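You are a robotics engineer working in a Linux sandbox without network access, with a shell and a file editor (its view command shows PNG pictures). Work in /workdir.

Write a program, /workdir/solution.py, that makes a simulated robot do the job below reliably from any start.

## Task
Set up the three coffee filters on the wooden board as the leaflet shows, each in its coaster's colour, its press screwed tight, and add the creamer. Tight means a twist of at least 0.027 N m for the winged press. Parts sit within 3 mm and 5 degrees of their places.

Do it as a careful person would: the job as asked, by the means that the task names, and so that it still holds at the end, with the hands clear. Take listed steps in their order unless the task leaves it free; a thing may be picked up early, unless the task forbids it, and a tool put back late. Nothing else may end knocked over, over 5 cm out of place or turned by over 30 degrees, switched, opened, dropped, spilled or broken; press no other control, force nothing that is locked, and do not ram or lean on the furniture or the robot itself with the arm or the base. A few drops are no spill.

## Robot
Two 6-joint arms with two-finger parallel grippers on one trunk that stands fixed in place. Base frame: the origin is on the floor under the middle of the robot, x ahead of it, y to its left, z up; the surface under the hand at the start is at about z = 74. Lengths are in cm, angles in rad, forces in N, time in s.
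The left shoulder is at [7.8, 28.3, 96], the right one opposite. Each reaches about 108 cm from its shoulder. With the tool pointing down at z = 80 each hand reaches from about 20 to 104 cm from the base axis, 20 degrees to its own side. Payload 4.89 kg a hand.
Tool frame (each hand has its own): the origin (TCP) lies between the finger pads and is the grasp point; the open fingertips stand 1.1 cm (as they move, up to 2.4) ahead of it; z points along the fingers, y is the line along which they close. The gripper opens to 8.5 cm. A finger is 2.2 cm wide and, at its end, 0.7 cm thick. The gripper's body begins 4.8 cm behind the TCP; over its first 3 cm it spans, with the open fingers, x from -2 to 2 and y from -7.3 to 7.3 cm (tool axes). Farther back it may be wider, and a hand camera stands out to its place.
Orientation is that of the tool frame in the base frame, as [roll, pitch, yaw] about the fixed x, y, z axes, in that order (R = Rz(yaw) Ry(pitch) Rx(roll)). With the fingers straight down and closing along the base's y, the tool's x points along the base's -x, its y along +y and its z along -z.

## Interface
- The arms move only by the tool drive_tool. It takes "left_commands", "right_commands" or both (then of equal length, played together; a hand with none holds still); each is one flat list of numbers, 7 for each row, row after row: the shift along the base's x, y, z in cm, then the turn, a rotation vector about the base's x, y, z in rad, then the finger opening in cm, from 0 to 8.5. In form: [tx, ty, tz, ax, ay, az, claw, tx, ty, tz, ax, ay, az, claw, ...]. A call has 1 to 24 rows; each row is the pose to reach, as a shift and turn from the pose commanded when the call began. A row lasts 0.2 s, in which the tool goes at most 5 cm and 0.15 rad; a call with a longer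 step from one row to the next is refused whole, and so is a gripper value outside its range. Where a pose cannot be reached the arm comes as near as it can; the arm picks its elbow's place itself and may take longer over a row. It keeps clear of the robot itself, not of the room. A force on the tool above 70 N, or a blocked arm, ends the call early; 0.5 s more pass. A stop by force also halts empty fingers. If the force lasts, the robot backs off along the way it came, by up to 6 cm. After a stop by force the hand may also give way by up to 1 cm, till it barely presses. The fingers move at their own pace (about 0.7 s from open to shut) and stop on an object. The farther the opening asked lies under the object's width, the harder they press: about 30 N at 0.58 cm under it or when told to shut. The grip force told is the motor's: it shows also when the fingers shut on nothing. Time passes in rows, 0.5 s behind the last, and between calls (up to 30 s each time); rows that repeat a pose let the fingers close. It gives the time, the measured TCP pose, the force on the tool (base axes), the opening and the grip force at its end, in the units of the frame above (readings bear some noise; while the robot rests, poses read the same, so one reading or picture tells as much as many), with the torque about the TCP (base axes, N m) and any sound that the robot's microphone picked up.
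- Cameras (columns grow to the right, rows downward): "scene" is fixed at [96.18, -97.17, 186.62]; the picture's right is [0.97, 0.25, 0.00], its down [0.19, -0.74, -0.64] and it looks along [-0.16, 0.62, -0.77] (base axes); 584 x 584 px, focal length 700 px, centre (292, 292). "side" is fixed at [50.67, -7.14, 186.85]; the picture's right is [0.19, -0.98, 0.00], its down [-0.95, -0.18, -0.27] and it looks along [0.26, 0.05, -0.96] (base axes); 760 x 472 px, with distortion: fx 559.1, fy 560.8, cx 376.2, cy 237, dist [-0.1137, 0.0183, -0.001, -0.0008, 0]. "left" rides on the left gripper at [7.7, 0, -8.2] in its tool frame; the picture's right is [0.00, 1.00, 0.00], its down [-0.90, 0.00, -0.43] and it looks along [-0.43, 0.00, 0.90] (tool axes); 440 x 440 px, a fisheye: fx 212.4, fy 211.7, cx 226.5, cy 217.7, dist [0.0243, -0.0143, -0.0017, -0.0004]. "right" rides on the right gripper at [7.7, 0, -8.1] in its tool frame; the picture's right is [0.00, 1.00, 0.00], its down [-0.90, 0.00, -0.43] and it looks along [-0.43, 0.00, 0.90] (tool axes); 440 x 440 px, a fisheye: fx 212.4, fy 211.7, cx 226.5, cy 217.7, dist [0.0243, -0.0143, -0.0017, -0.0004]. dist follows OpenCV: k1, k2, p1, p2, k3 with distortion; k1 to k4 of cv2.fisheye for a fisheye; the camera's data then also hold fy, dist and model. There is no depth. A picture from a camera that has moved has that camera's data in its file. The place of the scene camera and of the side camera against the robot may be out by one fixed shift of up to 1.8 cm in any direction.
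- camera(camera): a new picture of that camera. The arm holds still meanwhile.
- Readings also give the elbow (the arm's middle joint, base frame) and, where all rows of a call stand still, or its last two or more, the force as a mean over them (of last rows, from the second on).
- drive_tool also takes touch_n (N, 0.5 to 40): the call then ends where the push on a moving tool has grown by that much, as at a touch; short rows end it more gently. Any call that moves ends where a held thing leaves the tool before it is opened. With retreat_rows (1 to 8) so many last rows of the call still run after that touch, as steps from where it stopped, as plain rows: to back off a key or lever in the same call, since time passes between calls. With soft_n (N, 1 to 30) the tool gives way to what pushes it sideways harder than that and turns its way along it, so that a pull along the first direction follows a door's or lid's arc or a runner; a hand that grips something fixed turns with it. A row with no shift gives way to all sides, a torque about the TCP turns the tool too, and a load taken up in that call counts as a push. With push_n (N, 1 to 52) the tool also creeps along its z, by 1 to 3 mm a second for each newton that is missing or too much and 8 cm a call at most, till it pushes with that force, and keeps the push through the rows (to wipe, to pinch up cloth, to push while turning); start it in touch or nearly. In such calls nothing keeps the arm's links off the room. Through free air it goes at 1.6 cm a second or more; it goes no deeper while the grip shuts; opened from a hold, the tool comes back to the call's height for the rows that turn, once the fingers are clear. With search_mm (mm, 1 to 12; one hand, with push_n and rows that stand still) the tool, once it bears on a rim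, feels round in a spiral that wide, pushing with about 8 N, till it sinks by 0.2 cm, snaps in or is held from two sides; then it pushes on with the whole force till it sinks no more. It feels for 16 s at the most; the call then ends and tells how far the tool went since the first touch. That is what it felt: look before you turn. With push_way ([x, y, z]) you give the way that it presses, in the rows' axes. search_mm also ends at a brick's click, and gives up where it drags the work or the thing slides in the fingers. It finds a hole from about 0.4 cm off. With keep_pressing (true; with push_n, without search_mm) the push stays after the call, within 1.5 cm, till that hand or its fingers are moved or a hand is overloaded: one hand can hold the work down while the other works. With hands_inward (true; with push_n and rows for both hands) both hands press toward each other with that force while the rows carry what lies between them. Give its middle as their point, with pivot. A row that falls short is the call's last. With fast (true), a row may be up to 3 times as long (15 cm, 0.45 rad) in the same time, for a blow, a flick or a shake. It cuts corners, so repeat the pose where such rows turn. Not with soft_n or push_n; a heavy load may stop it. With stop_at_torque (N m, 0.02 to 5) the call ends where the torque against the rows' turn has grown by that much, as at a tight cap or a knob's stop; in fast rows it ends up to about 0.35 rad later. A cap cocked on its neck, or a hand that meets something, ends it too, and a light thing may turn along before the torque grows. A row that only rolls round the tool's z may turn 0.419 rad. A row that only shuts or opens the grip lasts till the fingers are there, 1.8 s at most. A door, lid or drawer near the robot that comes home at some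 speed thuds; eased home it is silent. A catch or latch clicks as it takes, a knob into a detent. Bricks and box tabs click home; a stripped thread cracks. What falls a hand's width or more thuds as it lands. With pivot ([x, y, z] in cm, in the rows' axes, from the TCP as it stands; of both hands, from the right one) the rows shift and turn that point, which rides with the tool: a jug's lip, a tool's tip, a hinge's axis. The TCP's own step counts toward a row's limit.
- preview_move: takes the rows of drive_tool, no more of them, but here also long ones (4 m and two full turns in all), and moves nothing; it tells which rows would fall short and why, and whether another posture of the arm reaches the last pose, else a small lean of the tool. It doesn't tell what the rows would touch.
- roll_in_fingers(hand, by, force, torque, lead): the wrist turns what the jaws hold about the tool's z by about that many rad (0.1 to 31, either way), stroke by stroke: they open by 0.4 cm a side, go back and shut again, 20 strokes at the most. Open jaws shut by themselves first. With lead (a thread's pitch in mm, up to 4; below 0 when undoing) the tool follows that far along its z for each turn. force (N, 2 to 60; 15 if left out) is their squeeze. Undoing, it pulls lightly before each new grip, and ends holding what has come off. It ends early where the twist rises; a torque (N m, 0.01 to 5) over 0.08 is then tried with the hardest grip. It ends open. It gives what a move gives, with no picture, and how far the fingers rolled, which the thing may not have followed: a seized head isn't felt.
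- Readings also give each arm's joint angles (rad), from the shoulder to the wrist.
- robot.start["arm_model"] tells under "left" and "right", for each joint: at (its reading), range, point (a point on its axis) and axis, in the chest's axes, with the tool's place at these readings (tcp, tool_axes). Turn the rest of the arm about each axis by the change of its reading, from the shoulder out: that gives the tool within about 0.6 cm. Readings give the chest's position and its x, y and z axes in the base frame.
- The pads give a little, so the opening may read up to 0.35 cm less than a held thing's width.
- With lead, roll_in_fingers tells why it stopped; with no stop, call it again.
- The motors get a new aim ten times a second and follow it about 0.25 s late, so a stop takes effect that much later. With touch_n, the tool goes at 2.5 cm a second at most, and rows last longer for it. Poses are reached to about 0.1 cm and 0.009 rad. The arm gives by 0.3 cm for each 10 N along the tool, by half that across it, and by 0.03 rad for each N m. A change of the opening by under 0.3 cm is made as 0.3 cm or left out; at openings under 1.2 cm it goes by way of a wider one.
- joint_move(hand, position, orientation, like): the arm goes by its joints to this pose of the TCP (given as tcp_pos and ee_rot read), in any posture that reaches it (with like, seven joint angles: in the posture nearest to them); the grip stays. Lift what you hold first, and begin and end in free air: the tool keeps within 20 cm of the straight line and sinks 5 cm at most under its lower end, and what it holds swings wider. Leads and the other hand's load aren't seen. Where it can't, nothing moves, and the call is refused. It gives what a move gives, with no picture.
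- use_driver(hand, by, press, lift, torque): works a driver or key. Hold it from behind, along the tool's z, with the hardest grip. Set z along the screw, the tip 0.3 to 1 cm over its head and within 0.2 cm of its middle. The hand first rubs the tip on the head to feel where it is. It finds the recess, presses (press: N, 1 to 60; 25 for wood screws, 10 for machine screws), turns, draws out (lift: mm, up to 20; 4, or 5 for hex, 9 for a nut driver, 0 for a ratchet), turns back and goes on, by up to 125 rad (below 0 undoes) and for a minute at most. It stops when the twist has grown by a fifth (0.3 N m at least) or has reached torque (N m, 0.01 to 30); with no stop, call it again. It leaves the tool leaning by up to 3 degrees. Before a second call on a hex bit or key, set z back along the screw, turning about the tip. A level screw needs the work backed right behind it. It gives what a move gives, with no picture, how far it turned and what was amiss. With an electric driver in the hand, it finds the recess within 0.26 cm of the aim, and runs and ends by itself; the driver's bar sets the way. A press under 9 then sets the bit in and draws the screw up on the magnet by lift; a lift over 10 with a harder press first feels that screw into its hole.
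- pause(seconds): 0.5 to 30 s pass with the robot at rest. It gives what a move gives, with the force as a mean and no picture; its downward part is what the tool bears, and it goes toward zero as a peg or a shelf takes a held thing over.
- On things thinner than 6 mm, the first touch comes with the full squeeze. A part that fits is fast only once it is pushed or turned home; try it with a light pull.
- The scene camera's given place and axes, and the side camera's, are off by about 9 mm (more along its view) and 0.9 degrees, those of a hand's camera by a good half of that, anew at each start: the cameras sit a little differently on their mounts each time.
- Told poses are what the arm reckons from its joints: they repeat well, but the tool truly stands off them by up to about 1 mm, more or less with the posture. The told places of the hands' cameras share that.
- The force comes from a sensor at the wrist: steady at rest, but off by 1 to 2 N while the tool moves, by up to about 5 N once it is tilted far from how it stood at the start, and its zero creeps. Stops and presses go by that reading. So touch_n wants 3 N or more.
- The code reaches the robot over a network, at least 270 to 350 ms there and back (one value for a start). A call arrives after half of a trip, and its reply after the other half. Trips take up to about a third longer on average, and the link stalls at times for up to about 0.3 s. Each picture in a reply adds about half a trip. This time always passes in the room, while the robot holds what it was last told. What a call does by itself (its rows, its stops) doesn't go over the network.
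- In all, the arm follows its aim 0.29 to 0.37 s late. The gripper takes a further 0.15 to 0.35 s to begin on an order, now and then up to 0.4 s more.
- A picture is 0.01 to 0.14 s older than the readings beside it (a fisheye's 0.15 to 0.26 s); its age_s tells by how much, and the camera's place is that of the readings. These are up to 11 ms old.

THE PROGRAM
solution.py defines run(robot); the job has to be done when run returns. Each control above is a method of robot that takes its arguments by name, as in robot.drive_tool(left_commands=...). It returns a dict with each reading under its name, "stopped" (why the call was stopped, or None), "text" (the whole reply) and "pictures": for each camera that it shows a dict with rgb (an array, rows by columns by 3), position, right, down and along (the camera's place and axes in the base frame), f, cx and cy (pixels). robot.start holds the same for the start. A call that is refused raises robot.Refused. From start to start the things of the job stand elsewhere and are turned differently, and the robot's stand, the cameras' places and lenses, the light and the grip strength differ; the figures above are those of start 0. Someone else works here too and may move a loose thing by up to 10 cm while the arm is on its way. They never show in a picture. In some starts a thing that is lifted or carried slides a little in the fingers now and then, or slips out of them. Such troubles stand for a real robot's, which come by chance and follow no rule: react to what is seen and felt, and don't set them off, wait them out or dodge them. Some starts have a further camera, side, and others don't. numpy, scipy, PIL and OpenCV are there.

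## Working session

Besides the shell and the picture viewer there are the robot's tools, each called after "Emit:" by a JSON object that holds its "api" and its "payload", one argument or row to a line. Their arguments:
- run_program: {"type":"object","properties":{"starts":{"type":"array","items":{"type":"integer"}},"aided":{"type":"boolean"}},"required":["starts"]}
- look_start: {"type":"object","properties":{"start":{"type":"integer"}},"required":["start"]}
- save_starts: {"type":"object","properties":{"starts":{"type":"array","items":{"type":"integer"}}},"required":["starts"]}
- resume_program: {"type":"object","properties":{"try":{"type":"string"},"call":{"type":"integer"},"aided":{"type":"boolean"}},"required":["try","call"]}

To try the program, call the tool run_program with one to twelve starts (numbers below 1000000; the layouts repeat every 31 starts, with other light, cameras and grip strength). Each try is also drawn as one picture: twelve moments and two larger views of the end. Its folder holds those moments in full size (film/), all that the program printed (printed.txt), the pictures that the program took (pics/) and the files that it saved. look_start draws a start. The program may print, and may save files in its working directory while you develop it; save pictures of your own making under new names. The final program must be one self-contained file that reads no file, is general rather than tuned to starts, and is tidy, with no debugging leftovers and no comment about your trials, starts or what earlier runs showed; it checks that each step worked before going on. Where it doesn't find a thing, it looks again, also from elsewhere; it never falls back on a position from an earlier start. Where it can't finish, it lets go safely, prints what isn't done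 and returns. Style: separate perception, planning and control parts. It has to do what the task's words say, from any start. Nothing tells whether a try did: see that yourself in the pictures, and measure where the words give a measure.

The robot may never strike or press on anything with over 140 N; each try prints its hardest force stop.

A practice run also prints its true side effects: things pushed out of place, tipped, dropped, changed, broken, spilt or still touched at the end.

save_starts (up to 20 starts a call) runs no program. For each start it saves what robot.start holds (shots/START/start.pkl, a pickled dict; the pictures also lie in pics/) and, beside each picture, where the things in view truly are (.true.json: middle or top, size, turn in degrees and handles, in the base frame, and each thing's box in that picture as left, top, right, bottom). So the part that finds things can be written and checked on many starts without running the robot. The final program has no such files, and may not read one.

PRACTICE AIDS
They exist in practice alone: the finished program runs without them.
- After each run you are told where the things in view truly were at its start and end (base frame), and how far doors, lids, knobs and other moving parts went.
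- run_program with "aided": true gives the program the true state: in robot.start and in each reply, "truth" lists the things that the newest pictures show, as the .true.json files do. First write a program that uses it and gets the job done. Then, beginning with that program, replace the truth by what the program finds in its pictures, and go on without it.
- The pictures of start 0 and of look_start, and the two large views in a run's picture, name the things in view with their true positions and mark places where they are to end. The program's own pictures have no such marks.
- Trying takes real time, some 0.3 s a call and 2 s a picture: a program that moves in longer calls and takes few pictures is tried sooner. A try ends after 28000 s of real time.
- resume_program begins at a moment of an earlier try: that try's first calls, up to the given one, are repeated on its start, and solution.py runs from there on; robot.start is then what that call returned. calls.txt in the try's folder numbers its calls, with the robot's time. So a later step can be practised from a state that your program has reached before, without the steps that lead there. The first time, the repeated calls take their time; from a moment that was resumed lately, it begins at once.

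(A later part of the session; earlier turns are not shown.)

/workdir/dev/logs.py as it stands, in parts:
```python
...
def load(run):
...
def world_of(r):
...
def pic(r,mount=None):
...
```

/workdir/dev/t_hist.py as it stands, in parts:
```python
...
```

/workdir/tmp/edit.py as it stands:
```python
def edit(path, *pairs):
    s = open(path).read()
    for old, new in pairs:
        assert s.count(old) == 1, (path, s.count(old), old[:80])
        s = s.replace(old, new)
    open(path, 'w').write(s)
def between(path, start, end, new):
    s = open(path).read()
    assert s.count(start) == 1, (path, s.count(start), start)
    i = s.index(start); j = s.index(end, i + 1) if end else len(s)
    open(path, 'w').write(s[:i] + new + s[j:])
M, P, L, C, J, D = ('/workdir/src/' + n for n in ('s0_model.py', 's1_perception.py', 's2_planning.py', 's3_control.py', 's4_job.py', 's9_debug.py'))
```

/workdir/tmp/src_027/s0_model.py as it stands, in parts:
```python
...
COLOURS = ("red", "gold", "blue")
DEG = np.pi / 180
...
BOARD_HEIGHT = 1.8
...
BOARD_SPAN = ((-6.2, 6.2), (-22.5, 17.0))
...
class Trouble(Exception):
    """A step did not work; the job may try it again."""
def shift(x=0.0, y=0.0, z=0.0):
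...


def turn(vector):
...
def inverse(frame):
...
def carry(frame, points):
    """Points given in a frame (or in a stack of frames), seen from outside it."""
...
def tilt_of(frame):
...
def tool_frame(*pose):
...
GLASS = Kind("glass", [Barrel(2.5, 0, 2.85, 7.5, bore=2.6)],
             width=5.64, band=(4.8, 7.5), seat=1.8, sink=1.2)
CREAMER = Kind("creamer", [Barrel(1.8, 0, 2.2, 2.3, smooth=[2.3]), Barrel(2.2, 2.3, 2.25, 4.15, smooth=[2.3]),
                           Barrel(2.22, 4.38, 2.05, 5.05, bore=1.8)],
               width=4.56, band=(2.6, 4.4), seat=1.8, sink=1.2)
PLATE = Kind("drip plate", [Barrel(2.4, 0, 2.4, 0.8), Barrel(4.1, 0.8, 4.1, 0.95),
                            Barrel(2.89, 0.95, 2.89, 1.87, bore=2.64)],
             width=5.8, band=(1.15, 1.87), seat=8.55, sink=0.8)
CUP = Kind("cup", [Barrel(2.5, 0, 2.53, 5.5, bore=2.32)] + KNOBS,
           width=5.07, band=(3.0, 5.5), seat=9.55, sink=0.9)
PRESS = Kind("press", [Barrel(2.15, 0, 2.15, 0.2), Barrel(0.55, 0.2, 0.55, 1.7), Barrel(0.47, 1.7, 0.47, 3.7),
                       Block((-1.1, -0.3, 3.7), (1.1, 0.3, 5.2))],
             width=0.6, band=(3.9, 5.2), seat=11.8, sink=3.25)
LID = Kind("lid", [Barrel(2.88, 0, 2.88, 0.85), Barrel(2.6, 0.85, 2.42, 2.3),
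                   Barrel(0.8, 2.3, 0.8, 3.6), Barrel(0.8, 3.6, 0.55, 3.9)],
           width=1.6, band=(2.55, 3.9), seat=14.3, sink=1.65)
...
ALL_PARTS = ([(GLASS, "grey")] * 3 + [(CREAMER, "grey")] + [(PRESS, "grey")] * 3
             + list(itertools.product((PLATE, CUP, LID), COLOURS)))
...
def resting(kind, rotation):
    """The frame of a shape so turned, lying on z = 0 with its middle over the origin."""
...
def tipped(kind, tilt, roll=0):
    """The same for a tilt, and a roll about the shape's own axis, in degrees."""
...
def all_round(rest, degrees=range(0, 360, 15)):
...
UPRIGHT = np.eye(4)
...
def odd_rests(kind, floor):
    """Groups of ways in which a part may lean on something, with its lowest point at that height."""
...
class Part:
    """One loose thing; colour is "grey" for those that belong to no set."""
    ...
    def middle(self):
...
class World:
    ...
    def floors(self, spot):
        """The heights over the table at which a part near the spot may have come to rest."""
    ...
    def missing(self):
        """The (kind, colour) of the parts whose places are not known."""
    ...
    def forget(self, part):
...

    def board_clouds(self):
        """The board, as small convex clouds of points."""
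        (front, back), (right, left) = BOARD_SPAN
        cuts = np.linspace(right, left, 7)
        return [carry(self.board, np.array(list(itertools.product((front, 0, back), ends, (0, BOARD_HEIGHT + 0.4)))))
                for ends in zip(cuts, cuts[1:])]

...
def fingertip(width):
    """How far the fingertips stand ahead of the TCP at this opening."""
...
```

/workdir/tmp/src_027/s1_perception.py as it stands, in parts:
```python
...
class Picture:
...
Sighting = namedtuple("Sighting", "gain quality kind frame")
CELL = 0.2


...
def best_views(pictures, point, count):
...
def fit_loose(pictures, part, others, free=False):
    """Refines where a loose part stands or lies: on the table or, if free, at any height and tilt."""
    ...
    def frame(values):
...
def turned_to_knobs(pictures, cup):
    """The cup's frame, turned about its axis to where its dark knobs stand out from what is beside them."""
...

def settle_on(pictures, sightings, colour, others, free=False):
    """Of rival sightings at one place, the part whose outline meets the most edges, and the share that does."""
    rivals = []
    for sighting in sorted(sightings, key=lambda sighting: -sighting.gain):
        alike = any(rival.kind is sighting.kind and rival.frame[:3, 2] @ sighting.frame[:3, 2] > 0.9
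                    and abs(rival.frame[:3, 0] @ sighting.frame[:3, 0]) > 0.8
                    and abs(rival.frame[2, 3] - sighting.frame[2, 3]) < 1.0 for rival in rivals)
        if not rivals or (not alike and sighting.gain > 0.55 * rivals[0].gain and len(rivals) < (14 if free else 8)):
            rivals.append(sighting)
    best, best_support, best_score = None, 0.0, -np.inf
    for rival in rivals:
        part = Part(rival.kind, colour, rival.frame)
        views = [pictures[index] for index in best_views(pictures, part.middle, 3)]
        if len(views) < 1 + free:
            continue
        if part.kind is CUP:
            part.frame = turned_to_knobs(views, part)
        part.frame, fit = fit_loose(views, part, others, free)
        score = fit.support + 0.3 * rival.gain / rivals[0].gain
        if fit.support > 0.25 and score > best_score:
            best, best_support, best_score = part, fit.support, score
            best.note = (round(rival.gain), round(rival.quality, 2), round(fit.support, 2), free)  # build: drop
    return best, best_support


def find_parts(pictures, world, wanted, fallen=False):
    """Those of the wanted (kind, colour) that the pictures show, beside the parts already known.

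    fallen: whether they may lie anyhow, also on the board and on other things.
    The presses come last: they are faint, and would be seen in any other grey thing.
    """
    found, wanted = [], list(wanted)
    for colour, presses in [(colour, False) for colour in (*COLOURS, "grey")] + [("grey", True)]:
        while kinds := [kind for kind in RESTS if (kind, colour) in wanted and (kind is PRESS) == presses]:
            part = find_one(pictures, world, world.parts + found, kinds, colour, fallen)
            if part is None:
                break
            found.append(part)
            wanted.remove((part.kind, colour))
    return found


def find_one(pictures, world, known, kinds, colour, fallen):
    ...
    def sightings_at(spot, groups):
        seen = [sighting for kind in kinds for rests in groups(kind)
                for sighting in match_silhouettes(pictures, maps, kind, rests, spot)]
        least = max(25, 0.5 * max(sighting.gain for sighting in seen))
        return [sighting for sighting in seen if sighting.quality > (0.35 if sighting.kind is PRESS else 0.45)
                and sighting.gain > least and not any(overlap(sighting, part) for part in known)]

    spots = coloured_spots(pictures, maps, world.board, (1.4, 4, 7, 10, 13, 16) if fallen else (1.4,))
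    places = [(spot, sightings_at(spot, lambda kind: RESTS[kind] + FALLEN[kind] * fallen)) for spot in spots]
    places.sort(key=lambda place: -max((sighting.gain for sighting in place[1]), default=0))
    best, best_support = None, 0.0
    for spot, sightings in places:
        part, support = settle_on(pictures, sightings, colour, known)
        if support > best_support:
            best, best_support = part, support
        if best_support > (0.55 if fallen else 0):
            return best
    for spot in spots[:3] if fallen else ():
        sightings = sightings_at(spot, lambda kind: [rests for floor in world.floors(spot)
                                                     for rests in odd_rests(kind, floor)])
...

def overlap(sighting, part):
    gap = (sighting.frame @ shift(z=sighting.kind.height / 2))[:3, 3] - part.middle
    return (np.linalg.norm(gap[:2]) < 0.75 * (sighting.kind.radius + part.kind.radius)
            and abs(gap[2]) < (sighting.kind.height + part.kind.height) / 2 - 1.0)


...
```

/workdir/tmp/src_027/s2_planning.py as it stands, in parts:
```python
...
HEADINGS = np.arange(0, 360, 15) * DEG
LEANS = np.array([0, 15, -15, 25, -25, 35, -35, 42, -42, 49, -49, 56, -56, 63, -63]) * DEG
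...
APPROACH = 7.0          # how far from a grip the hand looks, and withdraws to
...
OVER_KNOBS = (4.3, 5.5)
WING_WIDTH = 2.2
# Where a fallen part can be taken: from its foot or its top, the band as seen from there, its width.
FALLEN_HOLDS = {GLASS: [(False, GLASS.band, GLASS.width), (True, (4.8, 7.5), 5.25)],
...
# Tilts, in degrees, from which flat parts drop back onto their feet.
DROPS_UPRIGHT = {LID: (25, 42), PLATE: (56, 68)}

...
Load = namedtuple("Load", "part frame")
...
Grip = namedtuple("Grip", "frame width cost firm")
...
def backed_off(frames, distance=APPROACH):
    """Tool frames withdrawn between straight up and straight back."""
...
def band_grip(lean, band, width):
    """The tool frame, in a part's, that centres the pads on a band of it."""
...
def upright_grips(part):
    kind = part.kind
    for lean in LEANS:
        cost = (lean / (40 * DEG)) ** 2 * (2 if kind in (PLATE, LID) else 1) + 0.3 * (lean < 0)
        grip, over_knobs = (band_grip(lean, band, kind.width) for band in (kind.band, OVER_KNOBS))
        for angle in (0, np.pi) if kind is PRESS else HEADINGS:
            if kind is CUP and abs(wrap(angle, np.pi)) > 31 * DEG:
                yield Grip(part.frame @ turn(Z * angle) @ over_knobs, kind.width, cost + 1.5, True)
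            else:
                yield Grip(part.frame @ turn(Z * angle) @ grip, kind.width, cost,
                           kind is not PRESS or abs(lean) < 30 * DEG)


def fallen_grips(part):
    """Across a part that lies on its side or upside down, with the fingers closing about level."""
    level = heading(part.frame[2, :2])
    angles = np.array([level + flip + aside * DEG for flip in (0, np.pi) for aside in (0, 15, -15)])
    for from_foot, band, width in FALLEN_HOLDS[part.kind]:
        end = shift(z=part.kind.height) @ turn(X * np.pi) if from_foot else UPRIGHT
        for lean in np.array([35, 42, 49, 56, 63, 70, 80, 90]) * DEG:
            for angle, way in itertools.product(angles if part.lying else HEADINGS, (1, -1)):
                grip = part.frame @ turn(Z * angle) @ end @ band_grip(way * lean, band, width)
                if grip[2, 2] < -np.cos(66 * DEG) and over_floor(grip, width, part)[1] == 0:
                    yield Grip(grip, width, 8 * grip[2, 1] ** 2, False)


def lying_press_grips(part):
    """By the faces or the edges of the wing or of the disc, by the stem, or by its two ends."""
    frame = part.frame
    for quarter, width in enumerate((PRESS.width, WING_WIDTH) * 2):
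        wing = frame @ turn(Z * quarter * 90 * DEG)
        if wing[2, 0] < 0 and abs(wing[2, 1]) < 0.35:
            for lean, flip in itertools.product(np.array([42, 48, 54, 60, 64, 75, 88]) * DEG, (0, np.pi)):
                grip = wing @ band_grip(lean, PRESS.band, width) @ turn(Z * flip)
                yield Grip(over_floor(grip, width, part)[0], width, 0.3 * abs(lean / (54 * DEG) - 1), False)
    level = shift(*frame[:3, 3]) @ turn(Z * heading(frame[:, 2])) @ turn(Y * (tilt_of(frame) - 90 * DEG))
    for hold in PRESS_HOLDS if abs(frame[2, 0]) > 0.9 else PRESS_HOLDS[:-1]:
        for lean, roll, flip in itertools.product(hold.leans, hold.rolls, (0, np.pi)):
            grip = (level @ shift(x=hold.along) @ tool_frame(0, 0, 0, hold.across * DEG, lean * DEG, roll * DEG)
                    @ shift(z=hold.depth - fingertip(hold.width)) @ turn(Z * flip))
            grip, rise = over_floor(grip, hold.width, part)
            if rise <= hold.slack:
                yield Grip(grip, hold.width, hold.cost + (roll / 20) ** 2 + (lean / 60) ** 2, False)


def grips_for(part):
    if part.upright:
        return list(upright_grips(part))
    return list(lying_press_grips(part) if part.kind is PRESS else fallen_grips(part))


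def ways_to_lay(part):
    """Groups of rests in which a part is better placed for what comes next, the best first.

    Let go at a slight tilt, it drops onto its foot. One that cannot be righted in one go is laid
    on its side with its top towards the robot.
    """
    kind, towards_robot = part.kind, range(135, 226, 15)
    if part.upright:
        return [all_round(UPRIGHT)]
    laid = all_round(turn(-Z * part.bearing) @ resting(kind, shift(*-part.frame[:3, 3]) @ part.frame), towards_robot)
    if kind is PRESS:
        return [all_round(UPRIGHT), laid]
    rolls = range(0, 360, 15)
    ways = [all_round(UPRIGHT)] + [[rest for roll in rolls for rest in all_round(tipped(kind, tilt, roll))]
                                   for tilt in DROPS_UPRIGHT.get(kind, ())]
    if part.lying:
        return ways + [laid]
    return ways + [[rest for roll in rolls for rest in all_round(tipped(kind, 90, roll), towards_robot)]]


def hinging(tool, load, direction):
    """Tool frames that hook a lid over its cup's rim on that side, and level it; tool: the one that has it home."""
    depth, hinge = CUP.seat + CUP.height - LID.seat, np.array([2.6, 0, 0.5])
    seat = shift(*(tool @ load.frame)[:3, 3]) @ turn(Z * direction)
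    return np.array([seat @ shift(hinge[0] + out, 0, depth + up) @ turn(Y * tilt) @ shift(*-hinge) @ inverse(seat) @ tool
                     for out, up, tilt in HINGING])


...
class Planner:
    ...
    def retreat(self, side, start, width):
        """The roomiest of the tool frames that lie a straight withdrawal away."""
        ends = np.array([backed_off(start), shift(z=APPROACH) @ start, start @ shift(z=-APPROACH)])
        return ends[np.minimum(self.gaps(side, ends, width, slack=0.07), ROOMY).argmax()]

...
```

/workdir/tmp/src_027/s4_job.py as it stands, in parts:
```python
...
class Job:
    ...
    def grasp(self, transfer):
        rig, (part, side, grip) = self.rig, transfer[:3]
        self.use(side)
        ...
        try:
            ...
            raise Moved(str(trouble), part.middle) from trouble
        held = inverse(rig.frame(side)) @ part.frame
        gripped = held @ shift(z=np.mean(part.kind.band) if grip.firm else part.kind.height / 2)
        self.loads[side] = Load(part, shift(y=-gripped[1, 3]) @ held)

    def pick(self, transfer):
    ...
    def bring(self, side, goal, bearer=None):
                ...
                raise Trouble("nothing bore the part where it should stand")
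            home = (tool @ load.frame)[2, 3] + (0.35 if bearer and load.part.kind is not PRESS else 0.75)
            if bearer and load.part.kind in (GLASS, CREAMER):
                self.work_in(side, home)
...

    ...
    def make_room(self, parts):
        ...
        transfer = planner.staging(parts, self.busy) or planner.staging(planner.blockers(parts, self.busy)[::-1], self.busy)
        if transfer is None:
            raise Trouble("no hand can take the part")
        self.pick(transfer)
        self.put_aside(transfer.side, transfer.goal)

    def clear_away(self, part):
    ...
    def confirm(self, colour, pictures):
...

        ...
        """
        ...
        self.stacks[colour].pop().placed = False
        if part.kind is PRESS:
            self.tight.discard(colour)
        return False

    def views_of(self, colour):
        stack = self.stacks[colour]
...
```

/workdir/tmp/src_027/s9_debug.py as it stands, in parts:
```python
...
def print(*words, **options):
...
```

```bash
cd /workdir/tmp && cat > p9.py <<'EOF'
from edit import *
edit(J,
('''            home = (tool @ load.frame)[2, 3] + (0.35 if bearer and load.part.kind is not PRESS else 0.75)
''','''            home = (tool @ load.frame)[2, 3] + (0.35 if bearer and load.part.kind not in (PRESS, LID) else 0.75)
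'''),
('''        held = inverse(rig.frame(side)) @ part.frame
        gripped = held @ shift(z=np.mean(part.kind.band) if grip.firm else part.kind.height / 2)
        self.loads[side] = Load(part, shift(y=-gripped[1, 3]) @ held)
''','''        back = inverse(rig.frame(side))
        self.loads[side] = Load(part, shift(y=-(back @ target)[1, 3]) @ back @ part.frame)
'''),
('''        if transfer is None:
            raise Trouble("no hand can take the part")
''','''        if transfer is None:
            for part in parts:
                self.world.forget(part)
            raise Trouble("no hand can take the part where it seems to be")
'''))
edit(M,
('''    def board_clouds(self):''','''    def in_board(self, points):
        """Whether any of the points is well inside the board."""
        low, high = np.transpose([*BOARD_SPAN, (-1.0, BOARD_HEIGHT)])
        local = carry(inverse(self.board), points)
        return ((local > low + 0.8) & (local < high - 0.8)).all(-1).any()

    def board_clouds(self):'''))
between(P,'def settle_on(','def find_parts(','''def settle_on(pictures, sightings, colour, others, free=False):
    """Parts fitted to the rival sightings at one place, with the share of each outline that meets edges."""
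    rivals = []
    for sighting in sorted(sightings, key=lambda sighting: -sighting.gain):
        alike = any(rival.kind is sighting.kind and rival.frame[:3, 2] @ sighting.frame[:3, 2] > 0.9
                    and abs(rival.frame[:3, 0] @ sighting.frame[:3, 0]) > 0.8
                    and abs(rival.frame[2, 3] - sighting.frame[2, 3]) < 1.0 for rival in rivals)
        if not rivals or (not alike and sighting.gain > 0.55 * rivals[0].gain and len(rivals) < (14 if free else 8)):
            rivals.append(sighting)
    fitted = []
    for rival in rivals:
        part = Part(rival.kind, colour, rival.frame)
        views = [pictures[index] for index in best_views(pictures, part.middle, 3)]
        if len(views) < 1 + free:
            continue
        if part.kind is CUP:
            part.frame = turned_to_knobs(views, part)
        part.frame, fit = fit_loose(views, part, others, free)
        if fit.support - 0.1 * free > 0.25:
            fitted.append(Candidate(part, fit.support - 0.1 * free, rival.gain))
    return fitted


def likeliest(candidates):
    """The candidate that best accounts for both the edges and the colour seen, or None."""
    most = max((candidate.gain for candidate in candidates), default=0)
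    return max(candidates, key=lambda candidate: candidate.support + 0.3 * candidate.gain / most, default=None)


''')
edit(P,
('''CELL = 0.2
''','''Candidate = namedtuple("Candidate", "part support gain")
CELL = 0.2
'''),
('''                and sighting.gain > least and not any(overlap(sighting, part) for part in known)]
''','''                and sighting.gain > least and not any(overlap(sighting, part) for part in known)
                and not world.in_board(carry(sighting.frame, sighting.kind.corners))]
'''))
between(P,'    best, best_support = None, 0.0\n    for spot, sightings in places','def overlap(','''    candidates = []
    for spot, sightings in places:
        candidates += settle_on(pictures, sightings, colour, known)
        if candidates and likeliest(candidates).support > (0.55 if fallen else 0):
            return likeliest(candidates).part
    for spot in spots[:3] if fallen else ():
        sightings = sightings_at(spot, lambda kind: [rests for floor in world.floors(spot)
                                                     for rests in odd_rests(kind, floor)])
        candidates += settle_on(pictures, sightings, colour, known, free=True)
    return likeliest(candidates).part if candidates else None


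''')
edit(P,('''    """The candidate that best accounts for both the edges and the colour seen, or None."""
    most = max((candidate.gain for candidate in candidates), default=0)
    return max(candidates, key=lambda candidate: candidate.support + 0.3 * candidate.gain / most, default=None)
''','''    """The candidate that best accounts for both the edges and the colour seen."""
    most = max(candidate.gain for candidate in candidates)
    return max(candidates, key=lambda candidate: candidate.support + 0.3 * candidate.gain / most)
'''))
edit(L,
('''WING_WIDTH = 2.2
''','''GLASS_RIM, GLASS_WALL = (6.2, 7.5), 0.5
WING_WIDTH = 2.2
'''),
('PLATE: (56, 68)}','PLATE: (56, 68, 80)}'),
('''                           kind is not PRESS or abs(lean) < 30 * DEG)
''','''                           kind is not PRESS or abs(lean) < 30 * DEG)
        for angle, way in itertools.product(HEADINGS, (1, -1)) if kind is GLASS else ():
            wall = part.frame @ turn(Z * angle) @ shift(y=way * (kind.radius - GLASS_WALL / 2))
            yield Grip(wall @ band_grip(lean, GLASS_RIM, GLASS_WALL), GLASS_WALL, cost + 4.0, False)
'''),
('''        for lean in np.array([35, 42, 49, 56, 63, 70, 80, 90]) * DEG:
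''','''        for lean in np.array([0, 20, 35, 42, 49, 56, 63, 70, 80, 90]) * DEG:
'''),
('''def lying_press_grips(part):''','''def end_grips(part):
    """By the two ends of a part that lies on its side."""
    length = part.kind.height
    level = shift(*part.middle) @ turn(Z * part.bearing)
    for lean, across in itertools.product(LEANS[:7], (90 * DEG, -90 * DEG)):
        grip = level @ tool_frame(0, 0, 0, across, lean) @ shift(z=0.8 - fingertip(length))
        yield Grip(grip, length, 3.0 + (lean / (40 * DEG)) ** 2, False)


def lying_press_grips(part):'''),
('''    return list(lying_press_grips(part) if part.kind is PRESS else fallen_grips(part))
''','''    if part.kind is PRESS:
        return list(lying_press_grips(part))
    level = part.kind in (GLASS, CREAMER, CUP) and abs(tilt_of(part.frame) - 90 * DEG) < 10 * DEG
    return [*fallen_grips(part), *(end_grips(part) if level else ())]
'''),
('''        ends = np.array([backed_off(start), shift(z=APPROACH) @ start, start @ shift(z=-APPROACH)])
''','''        ends = np.array([backed_off(start), shift(z=APPROACH) @ start, start @ shift(z=-APPROACH), start])
'''))
between(L,'def ways_to_lay(part):','def hinging(','''def ways_to_lay(part):
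    """Groups of rests in which a part is better placed for what comes next, the best first.

    Let go at a tilt, a flat part drops onto its foot. One that cannot be righted in one go is
    laid on its side with its top towards the robot, or else moved into the open as it is.
    """
    kind, towards_robot, rolls = part.kind, range(135, 226, 15), range(0, 360, 15)
    ways = [all_round(UPRIGHT)]
    if part.upright:
        return ways
    ways += [[rest for roll in rolls for rest in all_round(tipped(kind, tilt, roll))] for tilt in DROPS_UPRIGHT.get(kind, ())]
    if not part.lying and kind in (GLASS, CUP):
        ways.append([rest for roll in rolls for rest in all_round(tipped(kind, 90, roll), towards_robot)])
    as_it_is = turn(-Z * part.bearing) @ resting(kind, shift(*-part.frame[:3, 3]) @ part.frame)
    return ways + [all_round(as_it_is, towards_robot if part.lying else rolls)]


''')
EOF
python3 p9.py && cd ../dev && cat > t_find.py <<'EOF'
from logs import *
import s1_perception as S, time
_settle,_spots=S.settle_on,S.coloured_spots
def settle(pictures,sightings,colour,others,free=False):
    C=_settle(pictures,sightings,colour,others,free)
    print('   settle',len(sightings),'free' if free else '',[(str(c.part),c.part.middle.round(1).tolist(),round(tilt_of(c.part.frame)/DEG),round(c.part.bearing/DEG),round(float(c.support),2),round(c.gain)) for c in sorted(C,key=lambda c:-c.support)[:3]])
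    return C
def spots(*a):
    s=_spots(*a); print('  spots',np.array(s).round(0).tolist()); return s
S.settle_on,S.coloured_spots=settle,spots
if __name__=='__main__':
  for a in sys.argv[1:]:
    run,idx=a.split(':'); L=load(run); R=[L[int(i)] for i in idx.split(',')]
    w=world_of(R[-1]); t=time.time(); print(a,'missing',[(k.name,c) for k,c in w.missing()])
    F=find_parts([pic(r) for r in R],w,w.missing(),fallen=True)
    print(' found',[(str(p),p.middle,round(tilt_of(p.frame)/DEG)) for p in F],round(time.time()-t))
    for t in R[-1]['truth']:
        if not any(t['name'].split()[-1] in p.kind.name and np.linalg.norm(p.middle-t['centre'])<1.5 for p in w.parts): print(' true',t['name'],t['centre'],t['tilt'])
EOF
export OMP_NUM_THREADS=1; grep LOOK ../runs/027_start41/trace.txt | sed -n 38,50p; grep LOOK ../runs/027_start50/trace.txt | sed -n 24,68p | cut -c15-90; python3 t_why.py 027_start37:-1:glass 027_start44:-1:creamer "027_start48:-1:gold drip" "027_start43:135:gold drip"
```

```text
[ 117   255.0] LOOK 37 left look_at<circle_round<views_of<inspect
[ 119   259.6] LOOK 38 left look_at<circle_round<views_of<inspect
[ 121   262.1] LOOK 39 left look_at<circle_round<views_of<inspect
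[ 123   265.9] LOOK 40 left look_at<circle_round<views_of<inspect
[ 125   270.1] LOOK 41 left look_at<circle_round<views_of<inspect
[ 127   272.8] LOOK 42 left look_at<circle_round<search<inspect
[ 129   277.0] LOOK 43 left look_at<circle_round<search<inspect
[ 131   288.6] LOOK 44 left look_at<circle_round<search<inspect
[ 133   291.0] LOOK 45 left look_at<circle_round<search<inspect
[ 135   295.6] LOOK 46 left look_at<circle_round<search<inspect
[ 138   308.3] LOOK 47 left look_at<circle_round<recover<attempt
[ 141   315.2] LOOK 48 left look_at<circle_round<recover<attempt
[ 146   326.1] LOOK 49 left look_at<circle_round<recover<attempt
 LOOK 23 left grasp<pick<fetch<set_up
 LOOK 24 left grasp<pick<fetch<set_up
 LOOK 25 left look_at<circle_round<search<inspect
 LOOK 26 left look_at<circle_round<search<inspect
 LOOK 27 left look_at<circle_round<search<inspect
 LOOK 28 left look_at<circle_round<search<inspect
 LOOK 29 left look_at<circle_round<search<inspect
 LOOK 30 left grasp<pick<fetch<set_up
 LOOK 31 left look_at<circle_round<search<fetch
 LOOK 32 left look_at<circle_round<search<fetch
 LOOK 33 left look_at<circle_round<search<fetch
 LOOK 34 left look_at<circle_round<search<fetch
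 LOOK 35 left look_at<circle_round<search<fetch
 LOOK 36 left grasp<pick<fetch<set_up
 LOOK 37 left grasp<pick<fetch<set_up
 LOOK 38 left look_at<circle_round<views_of<inspect
 LOOK 39 left look_at<circle_round<views_of<inspect
 LOOK 40 left look_at<circle_round<views_of<inspect
 LOOK 41 left look_at<circle_round<search<inspect
 LOOK 42 left look_at<circle_round<search<inspect
 LOOK 43 left look_at<circle_round<search<inspect
 LOOK 44 left look_at<circle_round<search<inspect
 LOOK 45 left look_at<circle_round<search<inspect
 LOOK 46 left grasp<pick<fetch<set_up
 LOOK 47 left grasp<pick<fetch<set_up
 LOOK 48 left look_at<circle_round<search<inspect
 LOOK 49 left look_at<circle_round<search<inspect
 LOOK 50 left look_at<circle_round<search<inspect
 LOOK 51 left look_at<circle_round<search<inspect
 LOOK 52 left look_at<circle_round<search<inspect
 LOOK 53 left grasp<pick<fetch<set_up
 LOOK 54 left grasp<pick<fetch<set_up
 LOOK 55 left look_at<circle_round<search<inspect
 LOOK 56 left look_at<circle_round<search<inspect
 LOOK 57 left look_at<circle_round<search<inspect
 LOOK 58 left look_at<circle_round<search<inspect
 LOOK 59 left look_at<circle_round<search<inspect
 LOOK 60 left grasp<pick<make_room<fetch
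 LOOK 61 left look_at<circle_round<search<fetch
 LOOK 62 left look_at<circle_round<search<fetch
 LOOK 63 left look_at<circle_round<search<fetch
 LOOK 64 left look_at<circle_round<search<fetch
 LOOK 65 left look_at<circle_round<search<fetch
 LOOK 66 left look_at<circle_round<recover<attempt
 LOOK 67 left look_at<circle_round<recover<attempt
== 027_start37:-1:glass board [73.02  5.02] leaflet [97.82 -0.38] 1
glass [111.01  26.04  77.75] tilt 0 bearing -0 1080 grips
  left ok 12 reachable 62 [(1.2, 'glass*', 0.5, [165.0, -42.0, -0.0]), (1.2, 'glass*', 0.5, [-15.0, 42.0, 0.0]), (0.9, 'glass*', 0.5, [165.0, -49.0, -0.0]), (0.9, 'glass*', 0.5, [-15.0, 49.0, 0.0])]
  right ok 0 reachable 0 []
  staging ('left', 0.5, 8.6)
== 027_start44:-1:creamer board [73.09 -0.01] leaflet [95.18 -5.94] -1
creamer [63.27 -9.69 76.21] tilt 85 bearing 62 32 grips
  left ok 3 reachable 24 [(1.0, 'board', 5.05, [-28.0, 35.0, 0.0]), (0.9, 'board', 5.05, [-28.0, 25.0, 0.0]), (0.7, 'board', 5.05, [-28.0, 15.0, 0.0]), (-0.1, 'blue drip plate', 4.56, [62.0, 5.0, -0.0])]
  right ok 5 reachable 30 [(1.0, 'board', 5.05, [152.0, -35.0, 0.0]), (1.0, 'board', 5.05, [-28.0, 35.0, 0.0]), (0.9, 'board', 5.05, [152.0, -25.0, 0.0]), (0.9, 'board', 5.05, [-28.0, 25.0, 0.0])]
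  staging ('left', 5.05, 7.2)
== 027_start48:-1:gold drip board [73.07  4.92] leaflet [100.8   -1.99] -5
gold drip plate [81.8   1.89 74.94] tilt 180 bearing -180 336 grips
  left ok 0 reachable 200 [(0.1, 'board', 4.8, [45.0, -20.0, 0.0]), (0.1, 'board', 4.8, [-135.0, 20.0, -0.0]), (0.0, 'board', 4.8, [75.0, -42.0, 0.0]), (0.0, 'board', 4.8, [75.0, -49.0, 0.0])]
  right ok 0 reachable 188 [(0.0, 'board', 4.8, [-135.0, 0.0, -0.0]), (0.0, 'board', 4.8, [-135.0, 0.0, -0.0]), (-0.1, 'blue cup', 4.8, [120.0, -20.0, 0.0]), (-0.2, 'glass', 4.8, [90.0, -0.0, 0.0])]
  staging None
== 027_start43:135:gold drip board [ 73.09 -10.03] leaflet [ 94.25 -10.61] 9
gold drip plate [ 48.76 -31.15  74.94] tilt 180 bearing -180 336 grips
  left ok 44 reachable 204 [(4.0, 'gold drip plate*', 4.8, [120.0, 0.0, 0.0]), (4.0, 'gold drip plate*', 4.8, [120.0, 0.0, 0.0]), (4.0, 'gold drip plate*', 4.8, [105.0, 0.0, 0.0]), (4.0, 'gold drip plate*', 4.8, [105.0, 0.0, 0.0])]
  right ok 221 reachable 287 [(4.0, 'gold drip plate*', 4.8, [165.0, 0.0, -0.0]), (4.0, 'gold drip plate*', 4.8, [165.0, 0.0, -0.0]), (4.0, 'gold drip plate*', 4.8, [150.0, 0.0, 0.0]), (4.0, 'gold drip plate*', 4.8, [150.0, 0.0, 0.0])]
  staging ('left', 4.8, 1.3)
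```

```bash
cd /workdir/dev && export OMP_NUM_THREADS=1; python3 t_hist.py 027_start48 "gold drip" 55 90 | cut -c1-200; cat v.py; ls ../runs/027_start48/film | head -20
```

```text
55 386 r views_of<inspect [] T [((81.8, 1.9, 75.4), 172)]
63 446 r grasp<pick<make_room<f [((81.9, 1.8, 75.3), 171, '')]  
65 471 r views_of<inspect []  
76 525 r recover<attempt [((81.8, 1.9, 74.9), 180, '')]  
from logs import *
import os
def show(run,idx,kind=None,size=440,full=True):
    L=load(run); ims=[]
    for i in idx:
        r=L[i]; p=pic(r); w=world_of(r); im=bright(p.rgb).copy()
        outline(im,p.clear,(255,0,255))
        for q in w.parts:
            if np.linalg.norm(q.middle-p.eye)<28: draw_part(im,p,q)
        cv2.putText(im,f'{i} {r["where"][:30]}',(4,14),0,.45,(255,255,0),1)
        ims.append(im)
    return ims
if __name__=='__main__':
    ims=[]
    for a in sys.argv[1:]:
        run,idx=a.split(':'); ims+=show(run,[int(i) for i in idx.split(',')])
    if os.path.exists('/workdir/tmp/a.png'): os.remove('/workdir/tmp/a.png')
    grid(ims,min(3,len(ims)))
00_0s.png
01_59s.png
02_122s.png
03_230s.png
04_362s.png
05_562s.png
06_817s.png
07_1010s.png
08_1243s.png
09_1617s.png
10_1996s.png
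11_2418s.png
```

```bash
cd /workdir/dev && export OMP_NUM_THREADS=1; python3 t_find.py 027_start41:44,45,46 027_start50:25,26 027_start50:27,28,29 027_start50:63,64,65 2>&1 | cut -c1-330
```

```text
027_start41:44,45,46 missing [('glass', 'grey')]
  spots [[89.0, -1.0], [68.0, -22.0], [71.0, -18.0], [73.0, -13.0], [79.0, -4.0], [75.0, 2.0]]
   settle 26  [('glass', [88.4, -1.1, 76.7], 87, 12, 0.48, 10072), ('glass', [88.5, -1.1, 76.7], 87, -163, 0.32, 9446)]
   settle 0  []
   settle 0  []
   settle 0  []
   settle 0  []
   settle 0  []
   settle 191 free [('glass', [88.4, -1.1, 76.7], 87, 11, 0.39, 9375), ('glass', [88.5, -1.1, 76.7], 95, -165, 0.26, 9214)]
   settle 0 free []
   settle 3 free [('glass', [73.2, -15.6, 78.3], 89, -84, 0.29, 122)]
 found [('glass', array([88.38, -1.15, 76.67]), 87)] 5
 true short glass [88.2, -1.2, 76.7] 87
027_start50:25,26 missing [('glass', 'grey')]
  spots [[85.0, 21.0], [69.0, -10.0], [77.0, -10.0], [73.0, -16.0], [74.0, -13.0], [78.0, -20.0], [78.0, -16.0], [76.0, 1.0]]
   settle 26  [('glass', [83.5, 20.4, 77.8], 0, 0, 0.46, 3915), ('glass', [83.8, 20.6, 77.8], 180, 180, 0.33, 3732)]
   settle 0  []
   settle 0  []
   settle 0  []
   settle 0  []
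   settle 0  []
   settle 0  []
   settle 0  []
   settle 170 free [('glass', [83.5, 20.4, 77.9], 0, 90, 0.37, 3915), ('glass', [83.4, 20.4, 77.9], 0, 130, 0.36, 3297), ('glass', [83.4, 20.4, 77.9], 0, 170, 0.36, 3211)]
   settle 229 free []
   settle 12 free []
 found [('glass', array([83.51, 20.39, 77.75]), 0)] 4
 true short glass [83.4, 20.4, 77.8] 0
027_start50:27,28,29 missing [('glass', 'grey')]
  spots [[87.0, 26.0], [84.0, 21.0], [76.0, 8.0], [73.0, 1.0], [79.0, 14.0], [72.0, -18.0], [69.0, -4.0], [74.0, -14.0]]
   settle 7  [('glass', [81.5, 17.5, 77.8], 180, 180, 0.31, 419), ('glass', [81.3, 17.5, 77.8], 0, 0, 0.28, 429), ('glass', [81.3, 17.5, 76.7], 87, 58, 0.28, 335)]
   settle 26  [('glass', [84.4, 24.2, 76.7], 87, 149, 0.49, 282), ('glass', [84.0, 21.5, 77.7], 0, 0, 0.42, 301), ('glass', [84.0, 21.4, 77.8], 180, 180, 0.41, 298)]
   settle 24  [('glass', [85.6, 26.0, 76.7], 87, 142, 0.44, 223), ('glass', [85.8, 26.6, 76.7], 87, -40, 0.39, 224), ('glass', [87.2, 26.9, 76.7], 87, 44, 0.36, 224)]
   settle 0  []
   settle 0  []
   settle 0  []
   settle 0  []
   settle 0  []
   settle 18 free []
   settle 200 free []
   settle 312 free []
 found [('glass', array([84.36, 24.21, 76.67]), 87)] 3
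 true short glass [83.4, 20.4, 77.8] 0
027_start50:63,64,65 missing [('glass', 'grey')]
  spots [[81.0, 16.0], [75.0, 20.0], [79.0, -14.0], [68.0, -5.0], [77.0, -7.0], [76.0, -3.0], [75.0, 0.0], [79.0, -0.0]]
   settle 21  [('glass', [74.0, 20.7, 76.7], 87, -60, 0.27, 9161)]
   settle 20  [('glass', [80.5, 15.1, 76.7], 87, 124, 0.28, 7394), ('glass', [80.2, 15.3, 76.7], 87, -60, 0.26, 7418)]
   settle 0  []
   settle 0  []
   settle 0  []
   settle 0  []
   settle 0  []
   settle 0  []
   settle 108 free []
   settle 131 free []
   settle 0 free []
 found [('glass', array([74.03, 20.68, 76.67]), 87)] 6
 true short glass [73.9, 20.6, 76.7] 87
 true short glass [80.3, 15.0, 76.7] 87
```

```bash
cd /workdir/dev && export OMP_NUM_THREADS=1; python3 v.py 027_start48:63,64,76; python3 - <<'EOF'
from logs import *
L=load('027_start48')
for t in L[76]['truth']:
    if 'board' in t['name'] or 'gold' in t['name']: print(t)
EOF
```

```text
{'name': 'gold drip plate', 'centre': [81.8, 1.8, 75.4], 'size': [8.2, 8.2, 1.9], 'yaw': -114.0, 'tilt': 172, 'foot_top_z': [73.6, 77.1]}
{'name': 'gold brewing cup', 'centre': [93.9, -38.5, 76.7], 'size': [7.0, 5.1, 5.5], 'yaw': -144.0, 'tilt': 0, 'foot_top_z': [74.0, 79.5]}
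{'name': 'gold phin lid', 'centre': [55.7, 24.7, 75.9], 'size': [5.8, 5.8, 3.9], 'yaw': -59.0, 'tilt': 0, 'foot_top_z': [74.0, 77.9]}
```

View /workdir/tmp/a.png

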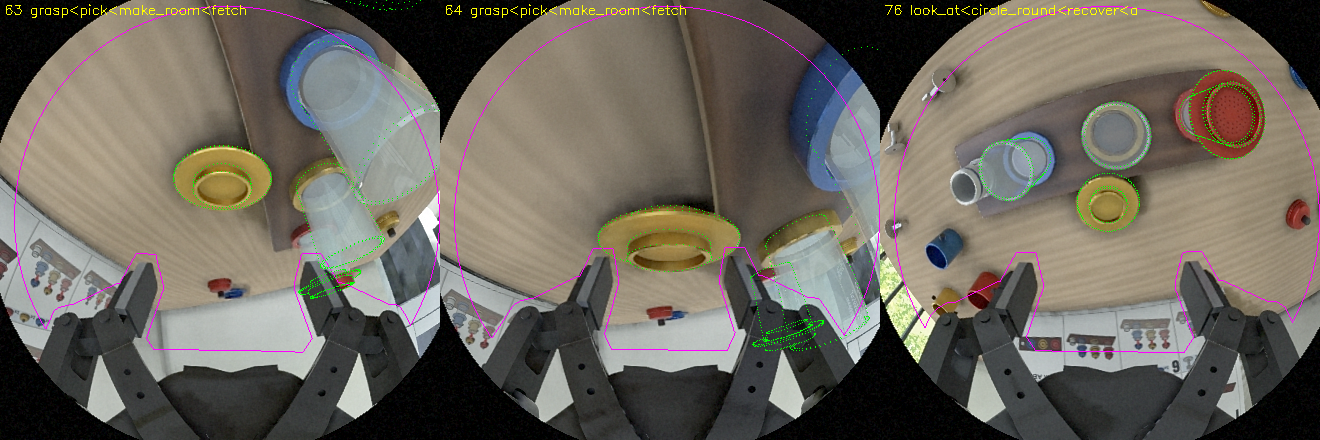

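```bash
cd /workdir/dev && export OMP_NUM_THREADS=1; ls; grep LOOK ../runs/027_start48/trace.txt | sed -n 66,78p | cut -c15-90; python3 t_find.py 027_start48:73,74,75 027_start48:71,72 2>&1 | cut -c1-330
```

```text
cam.py
e1.py
e2.py
e3.py
e4.py
e4b.py
e5.py
e6.py
e7.py
e8.py
kin0.py
leaf.py
lib0.py
lids.py
loads.py
logs.py
m1.py
m2.py
m3.py
meas.py
mock.py
moves.py
plan_test.py
prep.py
shorts.py
shorts2.py
slips.sh
t2.py
t3.py
t_board.py
t_cal.py
t_cream.py
t_cream2.py
t_final.py
t_find.py
t_gone.py
t_hand.py
t_hist.py
t_knobs.py
t_knobs2.py
t_last.py
t_plan.py
t_reach.py
t_support.py
t_survey.py
t_why.py
tr.sh
v.py
 LOOK 65 right look_at<circle_round<views_of<inspect
 LOOK 66 right look_at<circle_round<views_of<inspect
 LOOK 67 right look_at<circle_round<views_of<inspect
 LOOK 68 right look_at<circle_round<views_of<inspect
 LOOK 69 right look_at<circle_round<views_of<inspect
 LOOK 70 right look_at<circle_round<views_of<inspect
 LOOK 71 right look_at<circle_round<search<inspect
 LOOK 72 right look_at<circle_round<search<inspect
 LOOK 73 right look_at<circle_round<search<inspect
 LOOK 74 right look_at<circle_round<search<inspect
 LOOK 75 right look_at<circle_round<search<inspect
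 LOOK 76 right look_at<circle_round<recover<attempt
 LOOK 77 right look_at<circle_round<views_of<inspect
027_start48:73,74,75 missing [('drip plate', 'gold')]
  spots [[82.0, 2.0], [76.0, 3.0], [91.0, -22.0], [88.0, -19.0], [94.0, -29.0], [79.0, -8.0]]
   settle 0  []
   settle 0  []
   settle 0  []
   settle 0  []
   settle 0  []
   settle 0  []
   settle 105 free [('gold drip plate', [81.9, 1.8, 75.3], 171, -130, 0.59, 9408), ('gold drip plate', [81.9, 1.8, 75.3], 171, -90, 0.59, 9758), ('gold drip plate', [81.9, 1.8, 75.3], 171, -171, 0.58, 8948)]
   settle 6 free []
   settle 0 free []
 found [('gold drip plate', array([81.86,  1.78, 75.34]), 171)] 11
 true gold drip plate [81.8, 1.8, 75.4] 172
027_start48:71,72 missing [('drip plate', 'gold')]
  spots [[82.0, 2.0], [79.0, -9.0], [90.0, -22.0], [91.0, -25.0], [74.0, 13.0], [73.0, 23.0], [94.0, 33.0], [74.0, 18.0]]
   settle 0  []
   settle 0  []
   settle 0  []
   settle 0  []
   settle 0  []
   settle 0  []
   settle 0  []
   settle 0  []
   settle 185 free [('gold drip plate', [81.9, 1.7, 75.5], 171, 90, 0.65, 3409), ('gold drip plate', [81.9, 1.7, 75.4], 171, -90, 0.65, 4168), ('gold drip plate', [81.9, 1.8, 75.4], 171, -130, 0.65, 4060)]
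   settle 0 free []
   settle 0 free []
 found [('gold drip plate', array([81.86,  1.75, 75.44]), 171)] 6
 true gold drip plate [81.8, 1.8, 75.4] 172
```

```bash
cd /workdir/dev && export OMP_NUM_THREADS=1; cat > t_searches.py <<'EOF'
from logs import *
import glob,time
KIND={"glass": GLASS, "plate": PLATE, "cup": CUP, "lid": LID, "creamer": CREAMER, "press": PRESS}
def judge(p,truths):
    best=None
    for t in truths:
        w=t['name'].split()
        if KIND.get(w[-1]) is p.kind and p.colour in (w[0],'grey'):
            d=np.linalg.norm(np.array(t['centre'])-p.middle)
            if best is None or d<best[0]: best=(d,t)
    return best
for f in sorted(sum((glob.glob('/workdir/runs/%s/log.pkl'%a) for a in sys.argv[1:]),[])):
    run=f.split('/')[-2]; L=load(run)
    if not L[0]['truth']: continue
    # first survey
    first=next(i for i,r in enumerate(L) if r['parts']); R=L[first]; w=world_of(R); w.parts=[]
    P=[]
    for r in L[:first]:
        if 'find_board' in r['where']: continue
        r=dict(r,board=R['board'],leaflet=R['leaflet']); m=next(x['mount'] for x in L[first:] if x['side']==r['side']); P.append(pic(r,m))
    F=find_parts(P,w,ALL_PARTS); T=sum((p.rec['truth'] for p in P),[])
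    errs=[judge(p,T)[0] for p in F]; print(run,'survey',len(F),'worst %.2f'%max(errs),flush=True)
    groups=[]
    for r in L[first:]:
        if 'search' in r['where']:
            if groups and groups[-1][-1]['index']==r['index']-1 and len(groups[-1][-1]['parts'])==len(r['parts']): groups[-1].append(r)
            else: groups.append([r])
    for g in groups:
        R=g[-3:]; w=world_of(R[-1]); w.colours=R[-1].get('colours') or COLOURS; t=time.time()
        F=find_parts([pic(r) for r in R],w,w.missing(),fallen=True); T=sum((r['truth'] for r in R),[])
        out=[]
        for p in F:
            b=judge(p,T); ok=b and b[0]<0.7 and abs(b[1]['tilt']-tilt_of(p.frame)/DEG)<12
            out.append(('ok ' if ok else 'BAD ')+f"{p} {p.middle.round(1)} {tilt_of(p.frame)/DEG:.0f}"+('' if ok or not b else f" true {b[1]['centre']} {b[1]['tilt']}"))
        if not F or any(o.startswith('BAD') for o in out): print('   ',[r['index'] for r in R],len(g),out or ('NONE',[(k.name,c) for k,c in w.missing()]),round(time.time()-t),flush=True)
EOF
(timeout 560 python3 t_searches.py 027_start{36,37,41,43} 026_* > ../tmp/ts1.txt 2>&1 &) ; timeout 560 python3 t_searches.py 027_start{44,48,50,52} 025_* > ../tmp/ts2.txt 2>&1; cat ../tmp/ts1.txt ../tmp/ts2.txt | cut -c1-220
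```

```text
026_start0 survey 16 worst 0.22
026_start1 survey 16 worst 0.12
026_start16 survey 16 worst 0.12
026_start18 survey 16 worst 0.19
026_start2 survey 16 worst 0.21
026_start23 survey 16 worst 0.28
026_start27 survey 16 worst 0.24
026_start29 survey 16 worst 0.24
026_start30 survey 16 worst 0.13
026_start9 survey 16 worst 0.15
027_start44 survey 16 worst 0.31
    [22, 23, 24] 5 ['BAD glass [88.4 24.7 77.7] 180 true [86.7, 22.5, 77.8] 0'] 7
027_start48 survey 16 worst 0.28
    [226, 227, 228] 45 ['BAD blue cup [79.4 -3.4 80. ] 133 true [81.1, -2.6, 77.1] 105'] 17
027_start50 survey 16 worst 0.19
    [27, 28, 29] 5 ['BAD glass [84.4 24.2 76.7] 87 true [83.4, 20.4, 77.8] 0'] 3
027_start52 survey 16 worst 0.26
```

```bash
cd /workdir/dev && export OMP_NUM_THREADS=1; python3 t_find.py 027_start44:20,21 027_start44:22,23,24 2>&1 | grep -v "settle 0" | cut -c1-330; python3 v.py 027_start44:20,21,22,23,24,25; sleep 100; cat ../tmp/ts1.txt | tail -n +11 | cut -c1-220
```

```text
027_start44:20,21 missing [('glass', 'grey')]
  spots [[88.0, 22.0], [69.0, -5.0], [69.0, -14.0], [70.0, -11.0], [77.0, -6.0], [73.0, -10.0], [78.0, -19.0], [78.0, -16.0]]
   settle 24  [('glass', [86.9, 22.5, 77.8], 0, 0, 0.43, 2574), ('glass', [87.3, 22.6, 77.8], 180, -180, 0.36, 2414)]
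   settle 163 free [('glass', [86.8, 22.5, 77.9], 0, 90, 0.36, 2574), ('glass', [87.0, 22.6, 77.8], 4, -50, 0.33, 2134), ('glass', [86.9, 22.6, 77.9], 2, 130, 0.33, 2236)]
   settle 343 free []
   settle 58 free []
 found [('glass', array([86.9 , 22.54, 77.75]), 0)] 4
 true short glass [86.7, 22.5, 77.8] 0
027_start44:22,23,24 missing [('glass', 'grey')]
  spots [[89.0, 25.0], [78.0, 8.0], [75.0, 4.0], [73.0, -11.0], [72.0, -5.0]]
   settle 26  [('glass', [88.7, 23.2, 76.7], 87, 149, 0.43, 370), ('glass', [88.4, 24.7, 77.7], 180, -180, 0.41, 495), ('glass', [87.5, 23.4, 77.7], 0, 0, 0.41, 504)]
   settle 200 free []
   settle 4 free []
 found [('glass', array([88.4 , 24.72, 77.75]), 180)] 6
 true short glass [86.7, 22.5, 77.8] 0
027_start36 survey 16 worst 0.15
027_start37 survey 16 worst 0.12
    [74, 75, 76] 3 ('NONE', []) 0
027_start41 survey 16 worst 0.19
027_start43 survey 16 worst 0.18
    [132, 133, 134] 5 ['BAD gold drip plate [ 48.8 -31.2  74.9] 180'] 0
```

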